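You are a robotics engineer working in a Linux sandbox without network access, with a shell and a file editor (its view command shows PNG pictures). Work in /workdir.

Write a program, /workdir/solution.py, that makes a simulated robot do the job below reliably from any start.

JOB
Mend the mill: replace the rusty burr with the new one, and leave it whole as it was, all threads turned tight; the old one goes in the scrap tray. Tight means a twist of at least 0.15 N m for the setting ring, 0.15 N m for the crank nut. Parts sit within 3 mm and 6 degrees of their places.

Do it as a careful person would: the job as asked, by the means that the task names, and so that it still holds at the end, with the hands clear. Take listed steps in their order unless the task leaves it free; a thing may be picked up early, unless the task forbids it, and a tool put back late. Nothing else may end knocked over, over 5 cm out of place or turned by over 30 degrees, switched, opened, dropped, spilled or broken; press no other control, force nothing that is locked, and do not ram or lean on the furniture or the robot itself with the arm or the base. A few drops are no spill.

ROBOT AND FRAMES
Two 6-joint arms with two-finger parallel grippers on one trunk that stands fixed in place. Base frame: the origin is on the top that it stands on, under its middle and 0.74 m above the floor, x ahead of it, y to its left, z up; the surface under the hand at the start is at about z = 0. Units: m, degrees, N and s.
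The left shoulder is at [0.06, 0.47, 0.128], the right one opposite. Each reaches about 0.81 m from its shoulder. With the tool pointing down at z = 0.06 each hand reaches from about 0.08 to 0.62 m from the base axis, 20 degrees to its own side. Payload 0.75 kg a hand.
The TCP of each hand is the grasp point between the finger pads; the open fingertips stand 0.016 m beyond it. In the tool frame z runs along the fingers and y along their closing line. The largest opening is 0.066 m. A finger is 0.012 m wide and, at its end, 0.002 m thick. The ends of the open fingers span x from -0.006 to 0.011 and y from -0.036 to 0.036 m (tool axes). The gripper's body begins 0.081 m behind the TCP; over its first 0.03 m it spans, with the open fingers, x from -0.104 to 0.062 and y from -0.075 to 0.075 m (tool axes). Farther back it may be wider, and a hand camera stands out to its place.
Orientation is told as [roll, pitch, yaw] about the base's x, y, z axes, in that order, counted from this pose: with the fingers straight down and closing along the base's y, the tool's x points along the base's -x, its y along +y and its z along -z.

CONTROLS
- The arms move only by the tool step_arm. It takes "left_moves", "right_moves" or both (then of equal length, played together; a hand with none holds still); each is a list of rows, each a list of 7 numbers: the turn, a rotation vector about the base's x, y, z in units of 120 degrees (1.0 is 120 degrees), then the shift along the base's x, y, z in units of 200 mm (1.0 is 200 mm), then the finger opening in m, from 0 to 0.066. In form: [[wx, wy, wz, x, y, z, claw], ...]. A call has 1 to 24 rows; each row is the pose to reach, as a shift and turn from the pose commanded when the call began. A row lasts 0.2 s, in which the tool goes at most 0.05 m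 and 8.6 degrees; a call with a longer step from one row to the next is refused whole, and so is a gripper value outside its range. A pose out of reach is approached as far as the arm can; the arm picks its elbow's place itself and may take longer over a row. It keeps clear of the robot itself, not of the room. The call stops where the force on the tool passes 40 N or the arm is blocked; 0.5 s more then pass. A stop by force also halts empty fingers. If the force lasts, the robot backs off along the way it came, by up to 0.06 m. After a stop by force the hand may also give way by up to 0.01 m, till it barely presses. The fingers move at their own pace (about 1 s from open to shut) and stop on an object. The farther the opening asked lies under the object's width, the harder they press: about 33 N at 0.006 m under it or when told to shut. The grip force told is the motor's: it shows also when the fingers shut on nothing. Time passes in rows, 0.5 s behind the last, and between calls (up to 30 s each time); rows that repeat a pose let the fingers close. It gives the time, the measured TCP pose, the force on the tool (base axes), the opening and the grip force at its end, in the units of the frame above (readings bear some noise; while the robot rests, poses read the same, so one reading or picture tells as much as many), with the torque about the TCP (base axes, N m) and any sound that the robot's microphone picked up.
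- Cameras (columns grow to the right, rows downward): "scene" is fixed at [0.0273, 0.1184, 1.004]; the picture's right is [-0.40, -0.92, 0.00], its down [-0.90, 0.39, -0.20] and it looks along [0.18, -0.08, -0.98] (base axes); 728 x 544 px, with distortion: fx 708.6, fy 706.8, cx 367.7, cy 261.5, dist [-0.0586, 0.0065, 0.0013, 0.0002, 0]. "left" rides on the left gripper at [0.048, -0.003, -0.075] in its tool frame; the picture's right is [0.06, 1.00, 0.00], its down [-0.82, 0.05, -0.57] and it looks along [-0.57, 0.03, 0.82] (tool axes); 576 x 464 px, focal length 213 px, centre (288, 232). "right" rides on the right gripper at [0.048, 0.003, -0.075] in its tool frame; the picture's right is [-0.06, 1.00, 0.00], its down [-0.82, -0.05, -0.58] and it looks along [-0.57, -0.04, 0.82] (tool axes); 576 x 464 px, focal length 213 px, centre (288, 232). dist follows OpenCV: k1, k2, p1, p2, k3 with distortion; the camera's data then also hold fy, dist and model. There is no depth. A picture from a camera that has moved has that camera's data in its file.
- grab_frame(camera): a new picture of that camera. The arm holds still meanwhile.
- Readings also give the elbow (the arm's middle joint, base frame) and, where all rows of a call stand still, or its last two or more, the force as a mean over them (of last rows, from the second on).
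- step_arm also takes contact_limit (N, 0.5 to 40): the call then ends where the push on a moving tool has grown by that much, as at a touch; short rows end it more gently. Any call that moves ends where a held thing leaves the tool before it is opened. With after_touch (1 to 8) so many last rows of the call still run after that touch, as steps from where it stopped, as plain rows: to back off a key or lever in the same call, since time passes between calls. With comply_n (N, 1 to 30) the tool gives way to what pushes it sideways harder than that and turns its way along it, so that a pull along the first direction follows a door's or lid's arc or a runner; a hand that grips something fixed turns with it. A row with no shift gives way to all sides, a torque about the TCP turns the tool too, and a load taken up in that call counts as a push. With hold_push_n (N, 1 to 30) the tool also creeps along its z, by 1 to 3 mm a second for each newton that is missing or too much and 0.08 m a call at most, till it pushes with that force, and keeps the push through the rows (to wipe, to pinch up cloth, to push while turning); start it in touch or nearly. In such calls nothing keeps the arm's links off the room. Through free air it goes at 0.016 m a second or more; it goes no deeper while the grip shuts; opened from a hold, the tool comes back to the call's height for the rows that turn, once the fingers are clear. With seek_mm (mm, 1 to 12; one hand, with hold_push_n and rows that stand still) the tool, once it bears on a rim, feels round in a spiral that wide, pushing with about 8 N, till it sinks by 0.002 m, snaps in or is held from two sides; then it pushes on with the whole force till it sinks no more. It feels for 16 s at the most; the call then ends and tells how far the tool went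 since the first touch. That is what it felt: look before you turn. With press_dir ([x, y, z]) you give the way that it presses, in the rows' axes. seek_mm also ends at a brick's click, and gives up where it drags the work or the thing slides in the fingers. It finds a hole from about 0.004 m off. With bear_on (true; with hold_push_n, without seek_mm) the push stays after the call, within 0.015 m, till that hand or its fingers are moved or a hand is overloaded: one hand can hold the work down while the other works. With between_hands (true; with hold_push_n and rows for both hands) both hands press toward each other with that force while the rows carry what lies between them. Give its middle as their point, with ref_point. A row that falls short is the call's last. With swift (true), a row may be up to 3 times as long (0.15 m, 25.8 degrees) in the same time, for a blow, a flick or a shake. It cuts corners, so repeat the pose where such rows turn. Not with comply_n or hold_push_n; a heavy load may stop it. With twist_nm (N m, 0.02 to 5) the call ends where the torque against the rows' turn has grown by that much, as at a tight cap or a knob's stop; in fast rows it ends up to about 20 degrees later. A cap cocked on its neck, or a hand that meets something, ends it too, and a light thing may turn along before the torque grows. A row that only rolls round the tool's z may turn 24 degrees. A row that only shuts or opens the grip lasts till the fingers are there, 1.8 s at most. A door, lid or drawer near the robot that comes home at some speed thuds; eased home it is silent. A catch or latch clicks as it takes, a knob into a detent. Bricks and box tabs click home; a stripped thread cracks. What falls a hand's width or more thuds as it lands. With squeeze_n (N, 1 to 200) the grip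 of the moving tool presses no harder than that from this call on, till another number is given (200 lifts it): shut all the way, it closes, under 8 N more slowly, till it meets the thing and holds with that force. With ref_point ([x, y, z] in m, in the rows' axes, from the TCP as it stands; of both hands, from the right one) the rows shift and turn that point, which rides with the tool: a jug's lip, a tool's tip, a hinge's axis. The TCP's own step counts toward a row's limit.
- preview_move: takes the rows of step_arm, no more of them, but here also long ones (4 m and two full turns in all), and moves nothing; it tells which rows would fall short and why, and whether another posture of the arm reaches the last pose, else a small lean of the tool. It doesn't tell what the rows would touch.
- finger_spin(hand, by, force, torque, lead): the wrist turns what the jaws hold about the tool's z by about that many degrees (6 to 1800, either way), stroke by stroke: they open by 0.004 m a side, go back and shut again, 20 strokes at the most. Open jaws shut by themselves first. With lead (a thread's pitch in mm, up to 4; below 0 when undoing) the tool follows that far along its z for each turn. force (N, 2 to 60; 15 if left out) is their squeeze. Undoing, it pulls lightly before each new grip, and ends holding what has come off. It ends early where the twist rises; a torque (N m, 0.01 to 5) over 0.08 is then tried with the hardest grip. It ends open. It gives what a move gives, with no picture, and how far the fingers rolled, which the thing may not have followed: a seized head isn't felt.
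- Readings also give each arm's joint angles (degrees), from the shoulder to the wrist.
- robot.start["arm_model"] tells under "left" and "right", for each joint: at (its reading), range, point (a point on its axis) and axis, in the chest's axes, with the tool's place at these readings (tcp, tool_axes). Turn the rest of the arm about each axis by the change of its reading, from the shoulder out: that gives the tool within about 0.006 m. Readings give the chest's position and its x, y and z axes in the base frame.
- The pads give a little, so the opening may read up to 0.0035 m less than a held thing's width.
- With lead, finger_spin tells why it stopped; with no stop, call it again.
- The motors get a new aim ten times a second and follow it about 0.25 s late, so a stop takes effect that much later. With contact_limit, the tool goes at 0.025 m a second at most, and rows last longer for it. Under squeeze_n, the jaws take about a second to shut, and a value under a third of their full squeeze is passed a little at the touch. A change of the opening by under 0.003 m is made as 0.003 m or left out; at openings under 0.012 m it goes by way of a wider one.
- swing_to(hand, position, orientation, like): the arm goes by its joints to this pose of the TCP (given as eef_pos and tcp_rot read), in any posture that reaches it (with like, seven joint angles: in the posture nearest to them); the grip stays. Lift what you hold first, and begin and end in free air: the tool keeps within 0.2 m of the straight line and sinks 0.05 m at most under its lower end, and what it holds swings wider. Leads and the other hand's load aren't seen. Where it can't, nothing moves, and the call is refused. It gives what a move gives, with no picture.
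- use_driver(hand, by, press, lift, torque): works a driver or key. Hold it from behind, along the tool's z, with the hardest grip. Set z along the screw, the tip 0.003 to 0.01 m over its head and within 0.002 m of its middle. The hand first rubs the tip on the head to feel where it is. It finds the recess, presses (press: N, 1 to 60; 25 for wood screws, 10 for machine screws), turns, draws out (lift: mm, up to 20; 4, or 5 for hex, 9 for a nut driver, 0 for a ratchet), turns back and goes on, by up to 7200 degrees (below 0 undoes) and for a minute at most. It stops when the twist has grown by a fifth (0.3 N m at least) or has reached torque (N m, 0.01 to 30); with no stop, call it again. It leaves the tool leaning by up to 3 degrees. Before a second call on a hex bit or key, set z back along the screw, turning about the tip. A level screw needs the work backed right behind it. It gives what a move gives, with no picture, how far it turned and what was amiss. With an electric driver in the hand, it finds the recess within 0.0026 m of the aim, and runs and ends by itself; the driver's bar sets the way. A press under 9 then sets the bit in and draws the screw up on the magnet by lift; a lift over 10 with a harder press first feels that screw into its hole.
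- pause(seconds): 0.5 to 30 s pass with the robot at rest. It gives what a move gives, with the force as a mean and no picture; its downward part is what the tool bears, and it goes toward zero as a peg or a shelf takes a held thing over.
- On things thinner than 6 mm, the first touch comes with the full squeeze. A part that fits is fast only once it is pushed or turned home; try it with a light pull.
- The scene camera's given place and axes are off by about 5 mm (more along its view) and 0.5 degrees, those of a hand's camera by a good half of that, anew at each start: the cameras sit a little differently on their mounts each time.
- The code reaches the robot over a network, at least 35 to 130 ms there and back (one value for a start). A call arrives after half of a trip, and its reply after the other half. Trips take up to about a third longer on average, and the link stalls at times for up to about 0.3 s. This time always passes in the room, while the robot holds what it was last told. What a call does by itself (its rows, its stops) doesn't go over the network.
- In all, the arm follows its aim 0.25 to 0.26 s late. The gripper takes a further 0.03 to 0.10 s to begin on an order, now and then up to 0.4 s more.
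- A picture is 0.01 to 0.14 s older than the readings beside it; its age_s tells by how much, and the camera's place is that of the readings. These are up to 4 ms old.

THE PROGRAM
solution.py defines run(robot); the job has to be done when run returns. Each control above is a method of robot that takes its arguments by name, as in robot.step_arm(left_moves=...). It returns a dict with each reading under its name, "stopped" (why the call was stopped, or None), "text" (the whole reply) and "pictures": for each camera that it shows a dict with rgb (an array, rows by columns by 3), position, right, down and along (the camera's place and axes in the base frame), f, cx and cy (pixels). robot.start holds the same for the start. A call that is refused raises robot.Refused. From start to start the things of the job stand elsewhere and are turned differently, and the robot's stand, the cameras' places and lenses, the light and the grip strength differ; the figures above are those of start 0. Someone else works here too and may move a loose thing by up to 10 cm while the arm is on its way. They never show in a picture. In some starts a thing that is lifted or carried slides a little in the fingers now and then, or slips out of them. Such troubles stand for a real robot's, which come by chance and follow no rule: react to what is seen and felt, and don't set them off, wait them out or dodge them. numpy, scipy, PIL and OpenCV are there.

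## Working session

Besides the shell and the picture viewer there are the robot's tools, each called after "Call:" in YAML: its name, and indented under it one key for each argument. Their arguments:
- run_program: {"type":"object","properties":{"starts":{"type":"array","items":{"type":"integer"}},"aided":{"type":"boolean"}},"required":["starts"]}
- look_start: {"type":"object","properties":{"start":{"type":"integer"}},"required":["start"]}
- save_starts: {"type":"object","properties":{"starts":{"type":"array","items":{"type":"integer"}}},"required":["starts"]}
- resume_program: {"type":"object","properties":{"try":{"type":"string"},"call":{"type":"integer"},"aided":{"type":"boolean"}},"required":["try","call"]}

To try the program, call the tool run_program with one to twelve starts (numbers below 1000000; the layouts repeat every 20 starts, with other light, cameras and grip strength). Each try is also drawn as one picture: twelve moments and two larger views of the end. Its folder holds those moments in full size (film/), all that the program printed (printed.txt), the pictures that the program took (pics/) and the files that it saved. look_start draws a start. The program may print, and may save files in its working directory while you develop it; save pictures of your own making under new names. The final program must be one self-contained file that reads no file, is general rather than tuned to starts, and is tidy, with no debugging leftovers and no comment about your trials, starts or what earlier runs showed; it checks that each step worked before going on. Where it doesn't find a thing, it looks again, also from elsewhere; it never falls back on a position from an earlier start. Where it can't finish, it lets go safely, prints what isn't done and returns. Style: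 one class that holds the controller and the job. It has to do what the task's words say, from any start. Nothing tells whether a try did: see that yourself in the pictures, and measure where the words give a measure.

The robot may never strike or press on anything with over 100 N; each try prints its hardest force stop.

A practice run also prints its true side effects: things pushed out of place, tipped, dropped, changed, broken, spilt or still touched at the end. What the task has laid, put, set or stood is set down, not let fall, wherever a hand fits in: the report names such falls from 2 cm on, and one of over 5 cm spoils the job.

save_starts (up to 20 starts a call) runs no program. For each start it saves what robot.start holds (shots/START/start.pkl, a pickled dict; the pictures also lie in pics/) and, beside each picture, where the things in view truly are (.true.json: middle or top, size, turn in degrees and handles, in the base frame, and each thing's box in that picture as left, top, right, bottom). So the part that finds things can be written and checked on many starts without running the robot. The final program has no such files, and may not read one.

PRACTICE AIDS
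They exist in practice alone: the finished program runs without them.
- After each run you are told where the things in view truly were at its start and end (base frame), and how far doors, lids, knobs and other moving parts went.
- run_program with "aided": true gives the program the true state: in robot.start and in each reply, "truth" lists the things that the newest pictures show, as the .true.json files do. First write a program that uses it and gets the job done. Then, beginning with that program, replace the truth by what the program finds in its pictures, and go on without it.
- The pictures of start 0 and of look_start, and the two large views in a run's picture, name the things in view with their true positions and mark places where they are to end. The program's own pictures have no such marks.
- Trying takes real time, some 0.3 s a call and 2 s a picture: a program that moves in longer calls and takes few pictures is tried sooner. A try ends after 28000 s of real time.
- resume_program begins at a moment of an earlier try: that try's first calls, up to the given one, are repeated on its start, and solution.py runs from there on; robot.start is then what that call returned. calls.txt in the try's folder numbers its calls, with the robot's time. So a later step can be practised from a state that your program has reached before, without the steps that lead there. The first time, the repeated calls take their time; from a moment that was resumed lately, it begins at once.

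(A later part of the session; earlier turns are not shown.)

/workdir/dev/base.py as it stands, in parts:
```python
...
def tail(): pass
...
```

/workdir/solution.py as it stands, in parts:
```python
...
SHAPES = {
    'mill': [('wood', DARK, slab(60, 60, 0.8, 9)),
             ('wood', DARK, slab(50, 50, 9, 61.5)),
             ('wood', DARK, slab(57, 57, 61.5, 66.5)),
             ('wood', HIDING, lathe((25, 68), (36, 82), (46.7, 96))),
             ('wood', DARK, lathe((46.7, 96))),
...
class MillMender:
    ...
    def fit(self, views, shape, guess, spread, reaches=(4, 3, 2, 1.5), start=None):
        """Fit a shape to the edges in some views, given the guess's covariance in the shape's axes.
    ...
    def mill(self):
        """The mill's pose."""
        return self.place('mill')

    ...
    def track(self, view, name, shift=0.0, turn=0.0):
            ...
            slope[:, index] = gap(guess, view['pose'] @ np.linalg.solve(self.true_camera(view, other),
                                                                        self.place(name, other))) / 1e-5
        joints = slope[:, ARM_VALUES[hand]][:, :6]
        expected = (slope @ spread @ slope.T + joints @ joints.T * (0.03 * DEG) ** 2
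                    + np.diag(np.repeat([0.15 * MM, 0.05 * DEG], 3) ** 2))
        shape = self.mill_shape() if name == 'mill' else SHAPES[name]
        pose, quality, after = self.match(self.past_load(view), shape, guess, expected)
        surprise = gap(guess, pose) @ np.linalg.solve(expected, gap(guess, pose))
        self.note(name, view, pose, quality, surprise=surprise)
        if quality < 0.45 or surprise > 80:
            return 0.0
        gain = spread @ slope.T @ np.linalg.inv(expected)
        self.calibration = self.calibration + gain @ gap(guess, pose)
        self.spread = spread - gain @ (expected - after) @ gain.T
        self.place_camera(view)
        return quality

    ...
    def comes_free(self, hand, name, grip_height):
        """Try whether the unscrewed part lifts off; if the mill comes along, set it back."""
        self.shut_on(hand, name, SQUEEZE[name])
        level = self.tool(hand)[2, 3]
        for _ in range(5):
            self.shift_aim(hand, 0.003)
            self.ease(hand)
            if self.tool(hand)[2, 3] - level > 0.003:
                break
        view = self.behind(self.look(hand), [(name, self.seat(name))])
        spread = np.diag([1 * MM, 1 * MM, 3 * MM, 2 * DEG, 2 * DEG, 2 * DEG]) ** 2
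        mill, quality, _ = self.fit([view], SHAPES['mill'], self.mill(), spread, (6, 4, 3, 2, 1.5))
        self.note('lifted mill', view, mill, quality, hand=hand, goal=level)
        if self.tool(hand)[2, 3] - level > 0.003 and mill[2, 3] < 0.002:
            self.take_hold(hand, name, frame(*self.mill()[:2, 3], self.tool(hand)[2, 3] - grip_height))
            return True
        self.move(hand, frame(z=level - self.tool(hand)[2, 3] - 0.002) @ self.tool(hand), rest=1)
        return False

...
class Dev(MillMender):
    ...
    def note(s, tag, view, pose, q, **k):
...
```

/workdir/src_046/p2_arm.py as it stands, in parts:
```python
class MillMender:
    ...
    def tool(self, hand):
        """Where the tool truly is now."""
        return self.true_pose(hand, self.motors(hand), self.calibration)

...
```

```bash
cd /workdir; cat dev/devtail.py dev/mk.sh; for s in 110 124 103 112; do echo == $s; grep -n -B14 -A22 Trouble runs/046_start$s/log.txt | cut -c1-190; done
```

```text
# ======== development wrapper
import sys, pickle, glob, traceback, time
np.set_printoptions(precision=1, suppress=True, linewidth=250, sign=' ', floatmode='fixed')
TN = {'new burr': 'new burr', 'rusty burr': 'rusty burr', 'spring': 'mill spring', 'ring': 'setting ring', 'crank': 'mill crank',
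      'nut': 'crank nut', 'mill': 'spice mill box', 'board': 'mill parts board', 'tray': 'scrap tray'}
U = np.array([1e3] * 3 + [1 / DEG] * 3)


class Tap:
    def __init__(s, robot, n=0):
        s.r, s.n, s.truth, s.start, s.pics = robot, n, None, robot.start, 0

    def __getattr__(s, name):
        if name == 'Refused': return s.r.Refused

        def f(**k):
            s.n += 1
            r = getattr(s.r, name)(**k)
            if name == 'grab_frame':
                t = r.get('truth'); s.truth = t['things'] if isinstance(t, dict) else t; s.pics += 1
            elif r.get('stopped') or 'sound' in r or any('reach' in x or 'heard' in x for x in r):
                print('   !!', s.n, name, r.get('stopped'), [x for x in r['text'].split('\n') if not x.startswith(('t:', 'left', 'right_', 'chest'))])
            return r
        return f


def true_of(truth, name):
    for x in truth or []:
        if x['name'] == TN.get(name) and 'centre' in x:
            T = frame(*x['centre'][:2], x['foot_top_z'][0], x['yaw'] * DEG)
            return (T @ frame(-.042) if name == 'crank' else T), x['tilt']
    return None, None


class Dev(MillMender):
    notes = []

    def P(s, *a):
        print(f"{s.robot.n:4d} {s.reading['t']:6.1f}", *a)

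    trace = []

    def call(s, name, **k):
        r = MillMender.call(s, name, **k)
        s.pending = name
        return r

    def drive(s, hand, targets, pace=0.035, rest=0, **options):
        try: MillMender.drive(s, hand, targets, pace, rest, **options)
        finally:
            r = s.reading
            s.trace.append(dict(n=s.robot.n, t=r['t'], hand=hand, cmd=s.command[hand].copy(), q=s.motors(hand), F=r[hand + '_contact_force'], T=r[hand + '_torque'],
                                open=s.opening[hand], w=r[hand + '_width'], who=[f.name for f in traceback.extract_stack()[-5:-1]], text=r['text'], keys=list(r)))

    def look(s, camera):
        v = MillMender.look(s, camera); v['truth'] = s.robot.truth; v['call'] = s.robot.n; v['pic'] = s.robot.pics
        return v

    def note(s, tag, view, pose, q, **k):
        out = f'{tag}'
        if view is not None:
            out += f" {view['camera'][0]} q{q:.2f}"
            lite = lambda v: {a: b for a, b in v.items() if a not in ('image', 'fields')}
            s.notes.append(dict(tag=tag, view=lite(view), pose=pose, q=q, views=[lite(v) for v in k.pop('views', [])], cal=s.calibration.copy()))
        if pose is not None:
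            out += f' at {pose[:3, 3] * 1e3} y{heading(pose) / DEG:.1f} t{np.arccos(min(1, pose[2, 2])) / DEG:.1f}'
            name = next((n for n in TN if tag.endswith(n)), None)
            if view is not None and name:
                T, tilt = true_of(view['truth'], name)
                if T is not None:
                    e = (pose[:3, 3] - T[:3, 3]) * 1e3
                    M = true_of(view['truth'], 'mill')[0]
                    if name != 'mill' and M is not None and s.calibration[30]: s.gauge = (s.mill()[:3, 3] - M[:3, 3]) * 1e3
                    out += f' err {e}' + (f' ey{wrap(heading(pose) - heading(T)) / DEG:.1f}' if name in ('mill', 'crank', 'board') else f" rel {e - getattr(s, 'gauge', 0)}") + f' T{tilt}'
        if 'hand' in k:
            h = k.pop('hand'); t = s.tool(h); r = s.reading
            out += f" tool-mill {(t[:3, 3] - s.mill()[:3, 3]) * 1e3} roll {s.wrist_roll(h) / DEG:.0f} F {r[h + '_contact_force']} Tz {r[h + '_torque'][2]} w {r[h + '_width']} g {r[h + '_grip_force']}"
            if tag == 'slide': out += f' off {(pose[:2, 3] - s.mill()[:2, 3]) * 1e3}'
        for a, b in k.items():
            out += f' {a} ' + (f'{b * U}' if a == 'change' else f'{b / DEG:.1f}' if a == 'turned' else f'{b * 1e3:.1f}' if a == 'goal' else f'{np.round(b, 2).tolist()}')
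        s.P(out)

    def settle(s, hand, pose, tolerance=0.5 * MM):
        n = s.robot.n; e0 = (s.tool(hand)[:3, 3] - pose[:3, 3]) * 1e3
        MillMender.settle(s, hand, pose, tolerance)
        s.P('settle', s.robot.n - n, e0, '->', (s.tool(hand)[:3, 3] - pose[:3, 3]) * 1e3, 'rot %.1f' % (np.abs(gap(s.tool(hand), pose)[3:]).max() / DEG))

    def calibrate(s, hand):
        MillMender.calibrate(s, hand); v = s.calibration[ARM_VALUES[hand]]
        s.P('cal', np.round(v[:9] / DEG, 2).tolist(), v[9:12] * 1e3, np.round(v[12:] / DEG, 2).tolist(), 'mill', s.calibration[30:] * ([1e3, 1e3, 1 / DEG] * 2))

    def recover(s):
        s.P('RECOVER'); print('recover at call', s.robot.n, file=sys.stderr); MillMender.recover(s)

    def checkpoint(s, index):
        s.drive('right', [s.command['right']])
        state = {k: v for k, v in s.__dict__.items() if k != 'robot'}; state['reading'] = None
        pickle.dump((index, s.robot.n, state), open(f"ck_{s.reading['t']:.1f}_{s.reading['right_eef_pos'][0]:.4f}.pkl", 'wb'))
        pickle.dump(s.notes, open('notes.pkl', 'wb'))


def dev(robot, upto=99, cls=Dev):
    sys.stdout = open('log.txt', 'w', buffering=1)
    first = 0
    if 'arm_model' in robot.start and robot.start['t'] < 0.5:
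        m = cls(Tap(robot))
    else:
        key = lambda f: abs(float(f.split('_')[-2]) - robot.start['t']) + 1e3 * abs(float(f.split('_')[-1][:-4]) - robot.start['right_eef_pos'][0])
        f = min(glob.glob('/workdir/runs/*/ck_*.pkl'), key=key); print('resume', f, robot.start['t'], robot.start['right_eef_pos'], key(f))
        first, n, state = pickle.load(open(f, 'rb'))
        m = cls.__new__(cls); m.__dict__.update(state); m.robot = Tap(robot, n); m.reading = robot.start
    try:
        for index, (what, action, *arguments) in enumerate(m.steps()):
            if first <= index < upto:
                m.P('=====', index, what)
                if not m.attempt(action, *arguments):
                    m.attempt(m.give_up); raise RuntimeError('gave up')
                m.checkpoint(index + 1)
                m.P('CHECKPOINT after', index)
    except Exception:
        traceback.print_exc(file=sys.stdout); print('FAILED', file=sys.stderr)
        try: m.look('scene'); m.look('right')
        except Exception: pass
    pickle.dump(m.notes, open('notes.pkl', 'wb')); pickle.dump(m.trace, open('trace.pkl', 'wb'))
    return m
#!/bin/bash
# mk.sh [devfile]: build solution.py from the parts, optionally with a dev tail
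cd /workdir; cat src/p1_head.py src/p2_arm.py src/p3_vision.py src/p4_find.py src/p5_job.py > dev/core.py
cp dev/core.py solution.py
if [ -n "$1" ]; then cat dev/devtail.py "$1" >> solution.py; fi
python3 -m py_compile solution.py && wc -l solution.py
== 110
348- 578  751.5 slide at [377.4  -6.4 128.4] y55.5 t8.3 tool-mill [   0.1    0.6  147.5] roll 3 F [-0.3, -1.6, 1.2] Tz 0.0 w 0.0147 g 9.3 off [ 0.7  1.0] goal 124.8
349- 579  753.1 slide at [377.2  -6.9 119.4] y55.6 t7.7 tool-mill [   0.0    0.3  138.4] roll 3 F [4.6, 5.5, 2.6] Tz -0.04 w 0.015 g 10.0 off [ 0.5  0.5] goal 119.2
350- 580  754.0 slide at [377.6  -6.8 116.5] y55.5 t7.0 tool-mill [   0.5    0.6  135.6] roll 3 F [-4.5, -6.9, -1.7] Tz 0.02 w 0.0147 g 9.4 off [ 0.8  0.6] goal 113.6
351- 581  754.9 slide at [377.2  -7.0 111.9] y55.5 t6.5 tool-mill [   0.3    0.6  130.9] roll 3 F [0.1, -1.4, 0.9] Tz 0.01 w 0.015 g 10.1 off [ 0.5  0.5] goal 108.0
352- 589  763.3 mill r q0.88 at [376.9  -7.5   0.6] y110.8 t0.1 err [ 2.9 -1.5  0.6] ey-0.2 T0 surprise 1.55
353- 589  763.3 sits spring r q0.66 at [376.8  -8.2 112.0] y111.1 t2.8 err [ 3.8 -1.2 -0.0] rel [ 0.9  0.5 -0.0] T0 change [-0.4  0.2 -0.0  0.3  2.8  0.3]
354- 590  764.5 CHECKPOINT after 7
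355- 590  764.5 ===== 8 put on the ring
356- 596  774.6 board r q0.86 at [ 370.4 -291.2   -0.8] y77.3 t0.0 err [ 4.4 -1.2 -0.8] ey0.3 T0 surprise 5.66
357- 596  774.6 inspect ring r q0.68 at [ 447.1 -226.0   11.1] y32.0 t6.5 err [ 4.1  0.0  3.1] rel [ 1.4  1.9  3.1] T0
358- 598  780.0 board r q0.96 at [ 370.3 -292.1   -0.2] y77.3 t0.1 err [ 4.3 -2.1 -0.2] ey0.3 T0 surprise 3.57
359- 598  780.0 inspected ring r q0.73 at [ 447.0 -226.5    8.2] y32.0 t0.0 err [ 4.0 -0.5  0.2] rel [ 1.2  1.2  0.2] T0
360- 605  788.5 settle 5 [ 1.3  1.2 -0.2] -> [ 0.5  0.6  0.5] rot 0.1
361- 613  798.3 settle 7 [ 1.3  0.5  2.5] -> [ 0.4  0.0 -0.4] rot 0.2
362:Trouble: the ring is not between the fingers
363- 614  800.1 RECOVER
364- 619  806.4 board s q0.93 at [ 369.9 -292.4    1.2] y76.3 t0.2 err [ 3.9 -2.4  1.2] ey-0.7 T0
365- 619  806.4 mill s q0.96 at [379.4  -7.7   1.5] y110.4 t0.5 err [ 5.4 -1.7  1.5] ey-0.6 T0
366- 619  806.4 tray s q0.83 at [357.4 183.2 -16.5] y126.2 t0.5 err [ 11.4   1.2 -16.5] rel [  8.6   3.0 -16.5] T0
367- 624  816.5 board r q0.87 at [ 370.5 -291.2   -0.2] y77.2 t0.0 err [ 4.5 -1.2 -0.2] ey0.2 T0 surprise 0.53
368- 624  816.5 inspect ring r q0.06 at [ 464.1 -214.3    9.5] y31.9 t0.7 err [ 106.1   63.7    1.5] rel [ 103.4   65.5    1.5] T0
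369- 628  822.5 board s q0.93 at [ 369.9 -292.4    1.2] y76.3 t0.2 err [ 3.9 -2.4  1.2] ey-0.7 T0
370- 628  822.5 mill s q0.96 at [379.4  -7.7   1.5] y110.4 t0.4 err [ 5.4 -1.7  1.5] ey-0.6 T0
371- 628  822.5 tray s q0.83 at [357.4 183.2 -16.5] y126.2 t0.5 err [ 11.4   1.2 -16.5] rel [  8.6   2.9 -16.5] T0
372- 632  827.7 ring s q0.62 at [ 361.2 -280.4    9.8] y-0.3 t2.7 err [ 3.2 -2.4  1.8] rel [ 0.4 -0.6  1.8] T0
373- 637  834.6 board r q0.90 at [ 370.7 -290.7    0.3] y77.2 t0.0 err [ 4.7 -0.7  0.3] ey0.2 T0 surprise 1.09
374- 637  834.6 inspect ring r q0.46 at [ 361.6 -278.2    8.1] y0.5 t0.5 err [ 3.6 -0.2  0.1] rel [ 0.9  1.6  0.1] T0
375- 639  839.9 board r q0.94 at [ 370.3 -290.4    0.4] y77.3 t0.0 err [ 4.3 -0.4  0.4] ey0.3 T0 surprise 1.88
376- 639  839.9 inspected ring r q0.71 at [ 361.5 -278.3    8.5] y0.5 t0.0 err [ 3.5 -0.3  0.5] rel [ 0.8  1.5  0.5] T0
377- 643  844.6 settle 2 [ 0.6  1.6  2.2] -> [ 0.2  0.3  0.5] rot 0.2
378- 652  855.1 settle 8 [ 0.7  1.1  1.1] -> [ 0.1  0.3  0.1] rot 0.2
379- 655  858.2 held ring r q0.81 at [ 359.3 -280.7   95.7] y-42.6 t0.6 err [ 4.3 -0.7  1.7] rel [ 1.6  1.1  1.7] T0 change [-0.2 -0.3  1.1 -0.1 -0.5  0.3]
380- 659  865.0 mill r q0.93 at [377.1  -6.9   0.5] y111.0 t0.2 err [ 3.1 -0.9  0.5] ey0.0 T0 surprise 6.86
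381- 659  865.0 held ring r q0.70 at [376.2  -7.5 179.0] y55.6 t1.8 err [ 3.2 -0.5  1.0] rel [ 0.7  1.1  1.0] T1 change [-0.1  0.1  0.1  0.1 -0.3 -0.0]
382- 660  866.4 settle 0 [-0.3  0.2  0.9] -> [-0.3  0.2  0.9] rot 0.1
383- 661  867.5 slide at [376.5  -7.2 157.1] y55.6 t0.2 tool-mill [ -0.1   0.8 174.0] roll 3 F [7.7, 11.2, 3.0] Tz 0.01 w 0.0293 g 24.9 off [-0.0  0.4] goal 160.4
384- 662  868.3 slide at [376.8  -7.2 151.6] y55.6 t0.2 tool-mill [   0.2    0.8  168.5] roll 3 F [8.4, 11.4, 1.8] Tz 0.03 w 0.0293 g 25.2 off [ 0.3  0.5] goal 154.9
== 124
384- 630  751.8 turn tool-mill [   0.6    0.5  142.6] roll 1 F [3.2, 4.5, 3.3] Tz -0.01 w 0.0296 g 8.2 turned 920.0
385- 631  753.2 turn tool-mill [  1.1  -0.1 142.5] roll -39 F [2.4, 3.2, 6.7] Tz 0.05 w 0.0296 g 9.0 turned 880.0
386- 632  754.5 turn tool-mill [  1.4  -0.7 141.9] roll -79 F [1.3, 0.5, 1.5] Tz 0.05 w 0.0296 g 8.5 turned 840.0
387- 633  756.4 turn tool-mill [  0.2  -0.6 140.6] roll -119 F [3.3, 6.0, 6.0] Tz 0.04 w 0.029 g 9.4 turned 800.0
388- 634  757.8 turn tool-mill [  0.1  -0.6 140.5] roll -159 F [0.3, 1.1, 0.0] Tz 0.02 w 0.029 g 9.3 turned 760.0
389- 640  764.9 mill r q0.75 at [343.3  -9.9   0.3] y88.0 t0.0 err [ 1.3  1.1  0.3] ey-0.0 T0 surprise 1.42
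390- 643  768.1 settle 3 [-0.0 -0.2  5.9] -> [-0.1  0.5  1.0] rot 0.1
391- 644  769.8 grip tool-mill [   0.7    0.3  142.5] roll 162 F [1.1, 3.7, 6.0] Tz -0.01 w 0.0298 g 8.0 goal 145.2 back 0.72 down 2.65
392- 645  771.2 turn tool-mill [  2.3  -0.3 140.3] roll 122 F [4.6, 4.9, 6.4] Tz 0.0 w 0.0298 g 8.5 turned 720.0
393- 646  772.5 turn tool-mill [  5.6  -4.6 138.1] roll 82 F [-1.8, -6.9, -0.2] Tz 0.09 w 0.0284 g 8.3 turned 680.0
394- 647  773.9 turn tool-mill [  1.2  -4.1 138.6] roll 42 F [-2.7, -3.0, -0.3] Tz 0.02 w 0.0284 g 8.7 turned 640.0
395- 648  775.3 turn tool-mill [ -4.6  -2.9 137.5] roll 2 F [-1.4, 1.8, 3.1] Tz 0.06 w 0.0282 g 8.4 turned 600.0
396- 649  777.1 turn tool-mill [ -9.8   0.1 137.2] roll -38 F [-0.6, 0.5, -0.7] Tz 0.0 w 0.0276 g 9.4 turned 560.0
397-   !! 650 step_arm stopped in row 4 (right hand): the held thing left the tool; the commanded pose is now the measured one ["right joints allow a turn about the tool's z of: [90.0, -250.
398:Trouble: the right arm stopped: stopped in row 4 (right hand): the held thing left the tool; the commanded pose is now the measured one
399- 650  778.8 RECOVER
400- 655  785.1 board s q0.92 at [ 295.3 -295.1   -8.4] y55.3 t0.3 err [ 1.3 -0.1 -8.4] ey0.3 T0
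401- 655  785.1 mill s q0.95 at [341.5  -5.7 -13.0] y84.8 t0.1 err [  2.5   2.3 -13.0] ey-0.2 T0
402- 655  785.1 tray s q0.71 at [273.5 173.6 -20.5] y113.0 t0.9 err [  1.5   2.6 -20.5] rel [ -2.9   4.4 -20.5] T0
403- 660  794.5 mill r q0.76 at [341.7  -7.0  -0.1] y84.9 t0.0 err [ 2.7  1.0 -0.1] ey-0.1 T0 surprise 0.26
404- 666  802.9 mill r q0.76 at [341.1  -6.6   0.1] y84.9 t0.0 err [ 2.1  1.4  0.1] ey-0.1 T0 surprise 0.64
405- 674  810.7 settle 8 [ 0.9 -0.5  4.9] -> [-0.4 -0.5 -0.8] rot 0.1
406- 675  812.5 grip tool-mill [  0.4  -0.4 144.0] roll 162 F [2.2, 4.6, 3.6] Tz -0.05 w 0.0292 g 9.8 goal 144.3 back 0.03 down 0.3
407- 676  813.9 turn tool-mill [  0.5  -0.5 143.9] roll 122 F [2.0, 3.5, 4.8] Tz 0.03 w 0.029 g 8.6 turned 520.0
408- 677  815.2 turn tool-mill [  0.4  -0.6 143.7] roll 82 F [-3.0, -7.0, 0.6] Tz 0.02 w 0.0292 g 9.2 turned 480.0
409- 678  816.6 turn tool-mill [  0.0  -0.7 143.4] roll 41 F [1.9, 4.1, 7.6] Tz 0.03 w 0.0292 g 9.2 turned 440.0
410- 679  818.0 turn tool-mill [  0.0  -0.5 142.9] roll 1 F [2.5, 4.2, 7.7] Tz 0.03 w 0.0292 g 8.9 turned 400.0
411- 680  819.3 turn tool-mill [  0.2  -0.8 142.2] roll -39 F [-0.2, 1.6, 1.2] Tz 0.01 w 0.0292 g 9.3 turned 360.0
412- 681  820.7 turn tool-mill [  0.3  -1.0 141.9] roll -79 F [1.5, 2.3, 6.1] Tz 0.02 w 0.0292 g 8.8 turned 320.0
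413- 682  822.0 turn tool-mill [ -0.0  -0.9 141.8] roll -119 F [2.5, 5.1, 6.9] Tz 0.04 w 0.0292 g 9.2 turned 280.0
414- 683  823.4 turn tool-mill [ -0.1  -0.8 141.5] roll -159 F [3.0, 4.3, 7.1] Tz 0.03 w 0.029 g 8.9 turned 240.0
415- 689  830.5 mill r q0.78 at [341.2  -6.8   0.3] y85.0 t0.0 err [ 2.2  1.2  0.3] ey-0.0 T0 surprise 0.99
416- 697  838.4 settle 8 [ 0.3  0.1  3.9] -> [ 0.6  0.5  0.8] rot 0.2
417- 698  839.5 grip tool-mill [  0.6  -0.0 143.3] roll 162 F [-2.8, -5.0, 0.2] Tz -0.01 w 0.0294 g 23.4 goal 143.0 back 0.43 down -0.33
418- 699  840.9 turn tool-mill [  0.7  -0.3 143.1] roll 121 F [0.1, -0.5, 2.1] Tz 0.05 w 0.0294 g 23.5 turned 200.0
419- 700  842.3 turn tool-mill [  0.1  -0.8 142.5] roll 81 F [3.3, 5.0, 7.9] Tz 0.04 w 0.0294 g 23.4 turned 160.0
420- 701  843.6 turn tool-mill [ -0.3  -1.1 142.3] roll 41 F [-2.1, -3.1, 2.1] Tz 0.04 w 0.0294 g 23.3 turned 120.0
== 103
365- 581  728.2 slide at [227.0  -4.0 113.3] y70.3 t0.1 tool-mill [ -0.3   0.6 132.6] roll 2 F [-1.0, -4.0, -1.1] Tz 0.0 w 0.0148 g 9.5 off [-0.2  0.5] goal 113.7
366- 582  729.0 slide at [227.0  -3.0 111.9] y70.3 t0.2 tool-mill [ -0.3   1.5 131.2] roll 2 F [1.6, 4.2, 1.9] Tz 0.0 w 0.0148 g 9.3 off [-0.2  1.5] goal 108.0
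367- 590  738.0 mill r q0.93 at [227.3  -4.3   0.1] y119.0 t0.1 err [ 3.3  0.7  0.1] ey-0.0 T0 surprise 1.06
368- 590  738.0 sits spring r q0.70 at [227.2  -3.6 112.1] y119.2 t1.2 err [ 3.2  2.4  0.1] rel [ 0.1  2.0  0.1] T0 change [ 0.8 -0.6  0.1 -0.6 -1.1  0.2]
369- 591  739.1 CHECKPOINT after 7
370- 591  739.1 ===== 8 put on the ring
371- 597  748.5 board r q0.86 at [ 265.8 -240.6   -0.4] y88.1 t0.0 err [ 3.8  0.4 -0.4] ey0.1 T0 surprise 1.97
372- 597  748.5 inspect ring r q0.64 at [ 329.2 -162.9   10.1] y48.9 t3.6 err [ 3.2  1.1  2.1] rel [ 0.1  0.8  2.1] T0
373- 599  753.9 board r q0.92 at [ 265.5 -240.3   -0.0] y88.1 t0.1 err [ 3.5  0.7 -0.0] ey0.1 T0 surprise 1.04
374- 599  753.9 inspected ring r q0.83 at [ 328.8 -162.7    8.8] y49.2 t0.0 err [ 2.8  1.3  0.8] rel [-0.2  1.0  0.8] T0
375- 602  757.7 settle 1 [ 1.0  0.7  2.3] -> [ 0.6  0.5  1.0] rot 0.2
376- 606  762.9 settle 3 [ 0.8  0.9  2.2] -> [ 0.3  0.2 -0.0] rot 0.2
377- 609  765.9 held ring r q0.23 at [ 328.4 -163.2   95.9] y48.8 t0.0 err [  3.4   2.8  87.9] rel [  0.3   2.5  87.9] T0 change [ 1.5  0.0  0.1 -0.0 -0.2  0.1]
378-   !! 610 step_arm stopped in row 1 (right hand): the held thing left the tool; the commanded pose is now the measured one ["right joints allow a turn about the tool's z of: [170.0, -170
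379:Trouble: the right arm stopped: stopped in row 1 (right hand): the held thing left the tool; the commanded pose is now the measured one
380- 610  766.6 RECOVER
381- 615  772.1 board s q0.92 at [ 265.8 -240.1    2.2] y87.4 t0.4 err [ 3.8  0.9  2.2] ey-0.6 T0
382- 615  772.1 mill s q0.93 at [230.4  -2.7   2.8] y118.4 t0.3 err [ 6.4  2.3  2.8] ey-0.6 T0
383- 615  772.1 tray s q0.92 at [158.0 171.6 -16.5] y94.9 t0.3 err [  7.0   6.6 -16.5] rel [  4.0   6.2 -16.5] T0
384- 620  781.5 board r q0.87 at [ 265.4 -240.3   -0.2] y88.1 t0.0 err [ 3.4  0.7 -0.2] ey0.1 T0 surprise 0.43
385- 620  781.5 inspect ring r q0.68 at [ 328.3 -164.2   12.7] y48.9 t8.0 err [ 3.3  1.8  4.7] rel [ 0.3  1.5  4.7] T0
386- 622  786.8 board r q0.92 at [ 265.8 -240.1    0.0] y88.1 t0.0 err [ 3.8  0.9  0.0] ey0.1 T0 surprise 0.64
387- 622  786.8 inspected ring r q0.84 at [ 328.3 -164.5    9.2] y49.0 t0.0 err [ 3.3  1.5  1.2] rel [ 0.3  1.1  1.2] T0
388- 625  790.0 settle 1 [ 0.0  1.1  1.5] -> [ 0.1  0.4 -0.0] rot 0.2
389- 629  794.8 settle 3 [ 0.8  0.6  2.0] -> [ 0.3 -0.4 -0.4] rot 0.1
390- 632  797.8 held ring r q0.81 at [ 329.1 -164.6   93.3] y48.9 t0.9 err [ 3.1  1.4  1.3] rel [ 0.0  1.0  1.3] T0 change [ 0.7 -0.2 -1.1  0.0  0.6 -0.1]
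391- 636  803.1 mill r q0.92 at [227.0  -4.2   0.1] y118.9 t0.1 err [ 3.0  0.8  0.1] ey-0.1 T0 surprise 1.77
392- 636  803.1 held ring r q0.77 at [226.9  -4.4 176.8] y71.0 t0.1 err [ 2.9  0.6  0.8] rel [ 0.1  0.3  0.8] T0 change [-0.1  0.0  0.2  0.1 -0.3  0.6]
393- 638  805.1 settle 1 [ 0.2  0.7 -0.2] -> [ 0.0  0.3 -1.2] rot 0.1
394- 639  805.9 slide at [227.4  -3.3 160.0] y71.0 t0.2 tool-mill [   0.1    0.8  179.2] roll 2 F [1.2, 6.7, 1.3] Tz -0.02 w 0.0293 g 25.5 off [ 0.6  1.5] goal 158.6
395- 640  806.8 slide at [227.1  -4.5 152.6] y71.0 t0.1 tool-mill [ -0.1  -0.3 171.8] roll 2 F [3.6, 7.4, 0.4] Tz -0.03 w 0.0293 g 24.7 off [ 0.3  0.3] goal 153.4
396- 641  807.6 slide at [226.8  -3.8 148.5] y70.9 t0.0 tool-mill [ -0.4   0.3 167.7] roll 2 F [2.5, 7.1, 0.8] Tz -0.04 w 0.0293 g 25.5 off [ 0.0  0.9] goal 148.2
397- 642  808.4 slide at [226.8  -4.1 143.2] y70.9 t0.0 tool-mill [ -0.4  -0.0 162.4] roll 2 F [2.9, 7.0, 2.2] Tz 0.0 w 0.0293 g 25.0 off [ 0.0  0.6] goal 143.0
398- 643  809.4 slide at [226.7  -4.7 136.7] y70.9 t0.1 tool-mill [ -0.5  -0.5 155.9] roll 2 F [2.5, 7.3, 0.8] Tz -0.04 w 0.0293 g 24.9 off [-0.1  0.1] goal 137.9
399- 644  810.2 slide at [226.9  -4.1 132.4] y70.9 t0.3 tool-mill [ -0.4  -0.0 151.6] roll 2 F [2.3, 5.5, 0.5] Tz -0.03 w 0.0289 g 24.5 off [ 0.1  0.7] goal 132.7
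400- 645  811.2 slide at [226.8  -4.1 132.4] y70.9 t0.5 tool-mill [ -0.5  -0.1 151.6] roll 2 F [-1.7, -3.7, 6.1] Tz 0.02 w 0.0289 g 24.5 off [-0.0  0.6] goal 127.5
401- 653  819.5 mill r q0.91 at [227.1  -4.5   0.4] y119.0 t0.1 err [ 3.1  0.5  0.4] ey-0.0 T0 surprise 3.71
== 112
101- 179  237.9 turn tool-mill [   1.3    0.1  175.4] roll -78 F [0.5, 3.6, 0.1] Tz -0.05 w 0.0235 g 8.9 turned 2030.2
102- 180  239.3 turn tool-mill [   0.9    0.9  175.2] roll -38 F [0.3, 4.3, 2.4] Tz -0.07 w 0.0235 g 9.3 turned 2070.2
103- 181  240.7 turn tool-mill [   0.4    1.3  175.2] roll 2 F [0.1, 1.5, 3.9] Tz -0.03 w 0.0235 g 8.0 turned 2110.2
104- 182  242.1 turn tool-mill [ -0.2   1.3 175.4] roll 42 F [-0.8, -0.8, 5.2] Tz -0.05 w 0.0235 g 9.0 turned 2150.2
105- 183  243.4 turn tool-mill [ -0.9   1.2 175.6] roll 82 F [-1.9, -3.2, 1.0] Tz -0.01 w 0.0235 g 8.5 turned 2190.2
106- 184  244.8 turn tool-mill [ -0.7   0.3 175.5] roll 122 F [0.7, -0.6, 3.8] Tz -0.05 w 0.0235 g 8.8 turned 2230.2
107- 185  245.9 turn tool-mill [ -0.5  -0.1 175.5] roll 142 F [1.3, 1.5, 6.5] Tz -0.04 w 0.0235 g 9.2 turned 2250.0
108- 189  248.5 lifted mill r q0.93 at [171.3 -11.8  -0.8] y123.3 t0.6 err [-2.7  1.2 -0.8] ey0.3 T0 tool-mill [ -0.6  -0.3 179.5] roll 142 F [-0.4, -4.8, -3.1] Tz 0.01 w 0.023 g 22.4 goal 1
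109- 190  249.3 slide at [171.9 -11.4 162.4] y-144.0 t0.2 tool-mill [ -0.4  -0.5 184.2] roll 142 F [-1.8, -5.2, -2.5] Tz 0.0 w 0.023 g 23.1 off [ 0.1 -0.1] goal 163.9
110- 191  250.2 slide at [171.8 -11.4 169.8] y-144.0 t0.0 tool-mill [ -0.6  -0.4 191.6] roll 142 F [-1.9, -7.0, -2.2] Tz 0.01 w 0.023 g 22.5 off [-0.1 -0.1] goal 170.0
111- 191  250.2 settle 0 [-0.1 -0.1 -0.2] -> [-0.1 -0.1 -0.2] rot 0.0
112- 192  250.2 mill r q0.97 at [171.9 -11.8  -0.1] y123.3 t0.1 err [-2.1  1.2 -0.1] ey0.3 T0 surprise 0.47
113- 192  250.2 held nut r q0.84 at [172.1 -12.0 170.4] y-144.1 t0.4 err [-1.9  1.0  0.4] rel [ 0.1 -0.3  0.4] T1 change [-0.6 -0.3  0.3  0.2 -0.3 -0.2]
114-   !! 193 step_arm stopped in row 3 (right hand): the held thing left the tool; the commanded pose is now the measured one ["right joints allow a turn about the tool's z of: [310.0, -30.
115:Trouble: the right arm stopped: stopped in row 3 (right hand): the held thing left the tool; the commanded pose is now the measured one
116- 193  252.9 RECOVER
117- 197  257.2 board s q0.92 at [ 294.6 -256.2   10.8] y96.7 t0.5 err [-1.4  0.8 10.8] ey-0.3 T0
118- 197  257.2 mill s q0.88 at [173.1 -11.3  10.9] y123.4 t0.4 err [-0.9  1.7 10.9] ey0.4 T0
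119- 197  257.2 tray s q0.85 at [321.7 153.9 -11.6] y103.7 t0.4 err [  4.7  -0.1 -11.6] rel [  6.7  -1.4 -11.6] T0
120- 202  267.4 mill r q0.86 at [172.1 -11.0  -0.7] y123.4 t0.0 err [-1.9  2.0 -0.7] ey0.4 T0 surprise 4.59
121- 208  274.5 mill r q0.86 at [172.0 -11.5   0.3] y123.2 t0.0 err [-2.0  1.5  0.3] ey0.2 T0 surprise 0.83
122- 212  278.6 settle 4 [ 0.1  1.2  1.4] -> [ 0.0  0.2  0.5] rot 0.1
123- 213  280.4 grip tool-mill [  0.3  -0.5 178.6] roll -157 F [-0.8, -2.9, 0.3] Tz -0.01 w 0.0237 g 7.9 goal 176.8 back -0.57 down -1.77
124- 214  281.8 turn tool-mill [ -0.2   0.7 178.7] roll -118 F [0.6, 3.2, 1.8] Tz -0.18 w 0.0235 g 8.1 turned 2290.0
125- 215  283.0 turn tool-mill [ -1.6   1.8 178.3] roll -108 F [1.0, 3.6, 5.2] Tz -0.09 w 0.0237 g 9.2 turned 2300.0
126- 219  285.8 lifted mill r q0.84 at [173.0 -11.8  -0.0] y123.7 t0.9 err [-1.0  1.2 -0.0] ey-0.3 T0 tool-mill [ -2.1   0.9 181.9] roll -107 F [-0.2, -2.1, -2.6] Tz 0.0 w 0.023 g 22.3 goal 
127- 220  286.7 slide at [171.8 -12.9 163.1] y-33.7 t0.2 tool-mill [ -2.1  -0.0 187.9] roll -108 F [-0.9, -6.2, -2.7] Tz -0.01 w 0.023 g 23.1 off [-0.2 -1.3] goal 163.5
128- 221  287.5 slide at [171.7 -12.6 169.9] y-33.7 t0.2 tool-mill [ -2.2   0.3 194.7] roll -108 F [-1.1, -6.4, -2.3] Tz 0.02 w 0.023 g 22.2 off [-0.3 -1.0] goal 170.0
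129- 221  287.5 settle 0 [-0.3 -0.9 -0.1] -> [-0.3 -0.9 -0.1] rot 0.1
130- 222  287.5 mill r q0.95 at [172.0 -11.5  -0.0] y123.7 t0.1 err [-2.0  1.5 -0.0] ey-0.3 T0 surprise 2.12
131- 222  287.5 held nut r q0.91 at [171.9 -12.7 170.5] y-33.4 t0.1 err [-2.1  1.3  0.5] rel [ 0.1 -0.3  0.5] T1 change [-0.1 -0.4  0.5  0.0  0.2  0.3]
132- 226  294.2 board r q1.00 at [ 293.6 -255.6   -0.3] y96.8 t0.1 err [-2.4  1.4 -0.3] ey-0.2 T0 surprise 1.22
133- 226  294.2 held nut r q0.97 at [ 365.4 -327.6   74.2] y25.0 t0.3 err [ 0.4  1.4  1.2] rel [ 2.7 -0.2  1.2] T1 change [ 0.1 -0.1 -0.2 -0.0  0.7  0.1]
134- 226  294.2 bare odd 0 of 493
135- 228  296.9 slide at [ 363.3 -328.0   18.6] y25.1 t0.2 tool-mill [ 189.0 -317.3   42.9] roll 2 F [0.5, 1.1, 1.5] Tz 0.06 w 0.023 g 23.3 off [ 191.6 -316.6] goal 18.0
136- 229  297.7 slide at [ 363.5 -327.9   17.2] y25.1 t0.2 tool-mill [ 189.2 -317.2   41.5] roll 2 F [-0.6, 0.5, 1.4] Tz 0.02 w 0.023 g 22.7 off [ 191.8 -316.5] goal 16.0
137- 230  298.5 slide at [ 364.5 -327.4   14.6] y25.1 t0.3 tool-mill [ 190.2 -316.7   38.9] roll 2 F [0.2, -0.3, 2.3] Tz 0.04 w 0.023 g 23.4 off [ 192.7 -316.0] goal 14.0
```

```bash
cd /workdir; for d in runs/046_*; do echo -n "$d "; python3 - $d <<'E'
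import sys,re
t=open(sys.argv[1]+'/log.txt').read()
for st in (9,12):
    seg=t.split(f'===== {st} ')[1].split('CHECKPOINT')[0]
    last=seg.split(' grip ')[-1]
    print(' |', ' '.join(re.findall(r'turn tool.*?Tz (\S+)', last)), end='')
print('  crank', re.findall(r'crank r q.*?y(\S+) .*?ey(\S+)', t)[-1], 'T', t.strip().split('\n')[-1][:12])
E
done; grep -h '!!' runs/046_*/log.txt | cut -c1-400 | sort | uniq | head -20; ls runs/046_start110
```

```text
runs/046_start102  | 0.36 0.41 | 0.18 0.3 0.3  crank ('113.9', '-0.1') T 1157 1345.4 
runs/046_start103  | 0.25 0.34 | 0.17 0.21 0.15 0.24 0.28 0.33  crank ('117.2', '0.2') T 1058 1319.2 
runs/046_start107  | 0.08 0.05 0.19 0.35 0.42 | 0.24 0.27 0.31  crank ('132.8', '-0.2') T 1015 1267.8 
runs/046_start110  | 0.1 0.18 0.33 0.46 | 0.23 0.28 0.35  crank ('110.7', '0.7') T 1121 1454.8 
runs/046_start112  | 0.21 0.37 0.43 | 0.25 0.28 0.23 0.35 0.35  crank ('121.9', '-0.1') T 1063 1256.1 
runs/046_start117  | 0.18 0.29 0.4 | 0.2 0.31 0.43  crank ('58.9', '-0.1') T 1048 1276.7 
runs/046_start122  | 0.25 0.39 | 0.28 0.34  crank ('111.5', '0.5') T 1201 1412.5 
runs/046_start124  | 0.19 0.37 0.48 | 0.21 0.27 0.32  crank ('85.4', '0.4') T 1004 1202.1 
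runs/046_start130  | 0.31 0.47 | 0.26 0.32  crank ('112.6', '0.6') T 1069 1335.0 
runs/046_start138  | 0.13 0.11 0.29 0.42 | 0.24 0.21 0.22 0.27 0.37  crank ('119.4', '0.4') T 1072 1304.2 
runs/046_start170  | 0.29 0.3 | 0.18 0.23 0.17 0.27 0.31  crank ('111.3', '1.3') T 1140 1379.5 
runs/046_start197  | 0.22 0.39 | 0.28 0.34  crank ('60.4', '0.4') T 1080 1317.2 
   !! 193 step_arm stopped in row 3 (right hand): the held thing left the tool; the commanded pose is now the measured one ["right joints allow a turn about the tool's z of: [310.0, -30.0]", 'stopped in row 3 (right hand): the held thing left the tool; the commanded pose is now the measured one']
   !! 610 step_arm stopped in row 1 (right hand): the held thing left the tool; the commanded pose is now the measured one ["right joints allow a turn about the tool's z of: [170.0, -170.0]", 'stopped in row 1 (right hand): the held thing left the tool; the commanded pose is now the measured one']
   !! 650 step_arm stopped in row 4 (right hand): the held thing left the tool; the commanded pose is now the measured one ["right joints allow a turn about the tool's z of: [90.0, -250.0]", 'stopped in row 4 (right hand): the held thing left the tool; the commanded pose is now the measured one']
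calls.txt
ck_1042.2_0.3758.pkl
ck_1103.7_0.3742.pkl
ck_1163.0_0.3738.pkl
ck_1444.1_0.3749.pkl
ck_1454.8_0.3376.pkl
ck_306.3_0.4054.pkl
ck_351.3_0.2901.pkl
ck_498.8_0.4425.pkl
ck_552.1_0.3854.pkl
ck_641.2_0.3357.pkl
ck_66.1_0.3241.pkl
ck_701.5_0.3731.pkl
ck_764.5_0.3736.pkl
ck_882.2_0.3735.pkl
film
film.png
log.txt
notes.pkl
pics
printed.txt
solution.py
trace.pkl
```

```bash
cd /workdir; cat > dev/final.py <<'E'
"""Build the plain solution.py from the parts: no notes, no dev tail. Also lint it a little."""
import ast, re
parts = ['p1_head', 'p2_arm', 'p3_vision', 'p4_find', 'p5_job']
text = ''.join(open(f'/workdir/src/{p}.py').read() for p in parts)
text = ''.join(l for l in text.splitlines(True) if not l.strip().startswith('self.note('))
text = text.replace("mill, quality, _ = self.fit([view], SHAPES['mill'], self.mill(), spread, (6, 4, 3, 2, 1.5))",
                    "mill = self.fit([view], SHAPES['mill'], self.mill(), spread, (6, 4, 3, 2, 1.5))[0]")
open('/workdir/solution.py', 'w').write(text)
tree = ast.parse(text)
for n, l in enumerate(text.split('\n'), 1):
    if len(l) > 120 or l != l.rstrip(): print('long', n, len(l), l.strip()[:60])
for f in ast.walk(tree):
    if isinstance(f, ast.FunctionDef):
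        st = {n.id for n in ast.walk(f) if isinstance(n, ast.Name) and isinstance(n.ctx, ast.Store)} | {a.arg for a in f.args.args}
        ld = {n.id for n in ast.walk(f) if isinstance(n, ast.Name) and isinstance(n.ctx, ast.Load)}
        if st - ld - {'_'}: print('unused', f.name, st - ld - {'_'})
        if len(re.findall(r'\b' + f.name + r'\b', text)) < 2: print('uncalled', f.name)
        if not ast.get_docstring(f): print('no doc', f.name)
for n in tree.body:
    if isinstance(n, ast.Assign):
        for t in ast.walk(n.targets[0]):
            if isinstance(t, ast.Name) and len(re.findall(r'\b' + t.id + r'\b', text)) < 2: print('unused const', t.id)
print(len(text.split('\n')), 'lines')
E
python3 dev/final.py
```

```text
long 68 129 return np.stack(np.meshgrid(np.arange(-half_x, half_x + 1, 2
long 117 127 SLIDES = [(3, 0, 0), (-3, 0, 0), (6, 0, 0), (-6, 0, 0), (0, 
long 642 121 shape += [(name + colour, contrast if name in THREAD and col
long 731 123 areas = stats[:, cv2.CC_STAT_AREA] * (np.linalg.norm(places 
long 774 123 """Whether a hand's view shows the topmost part at its seat 
long 825 122 return np.vstack([(0, 0, 0.03, 1.0)] + [self.posts_of(*thing
long 945 125 self.move(hand, *(self.reachable(hand, self.pointing_down((*
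long 992 125 return next((lean for lean in leans if self.stretch(hand, se
long 1006 129 self.room(self.grasp(name, pose, bearing + roll, lean), WIDT
no doc run
uncalled __init__
no doc __init__
no doc grasp
no doc misses
1477 lines
```

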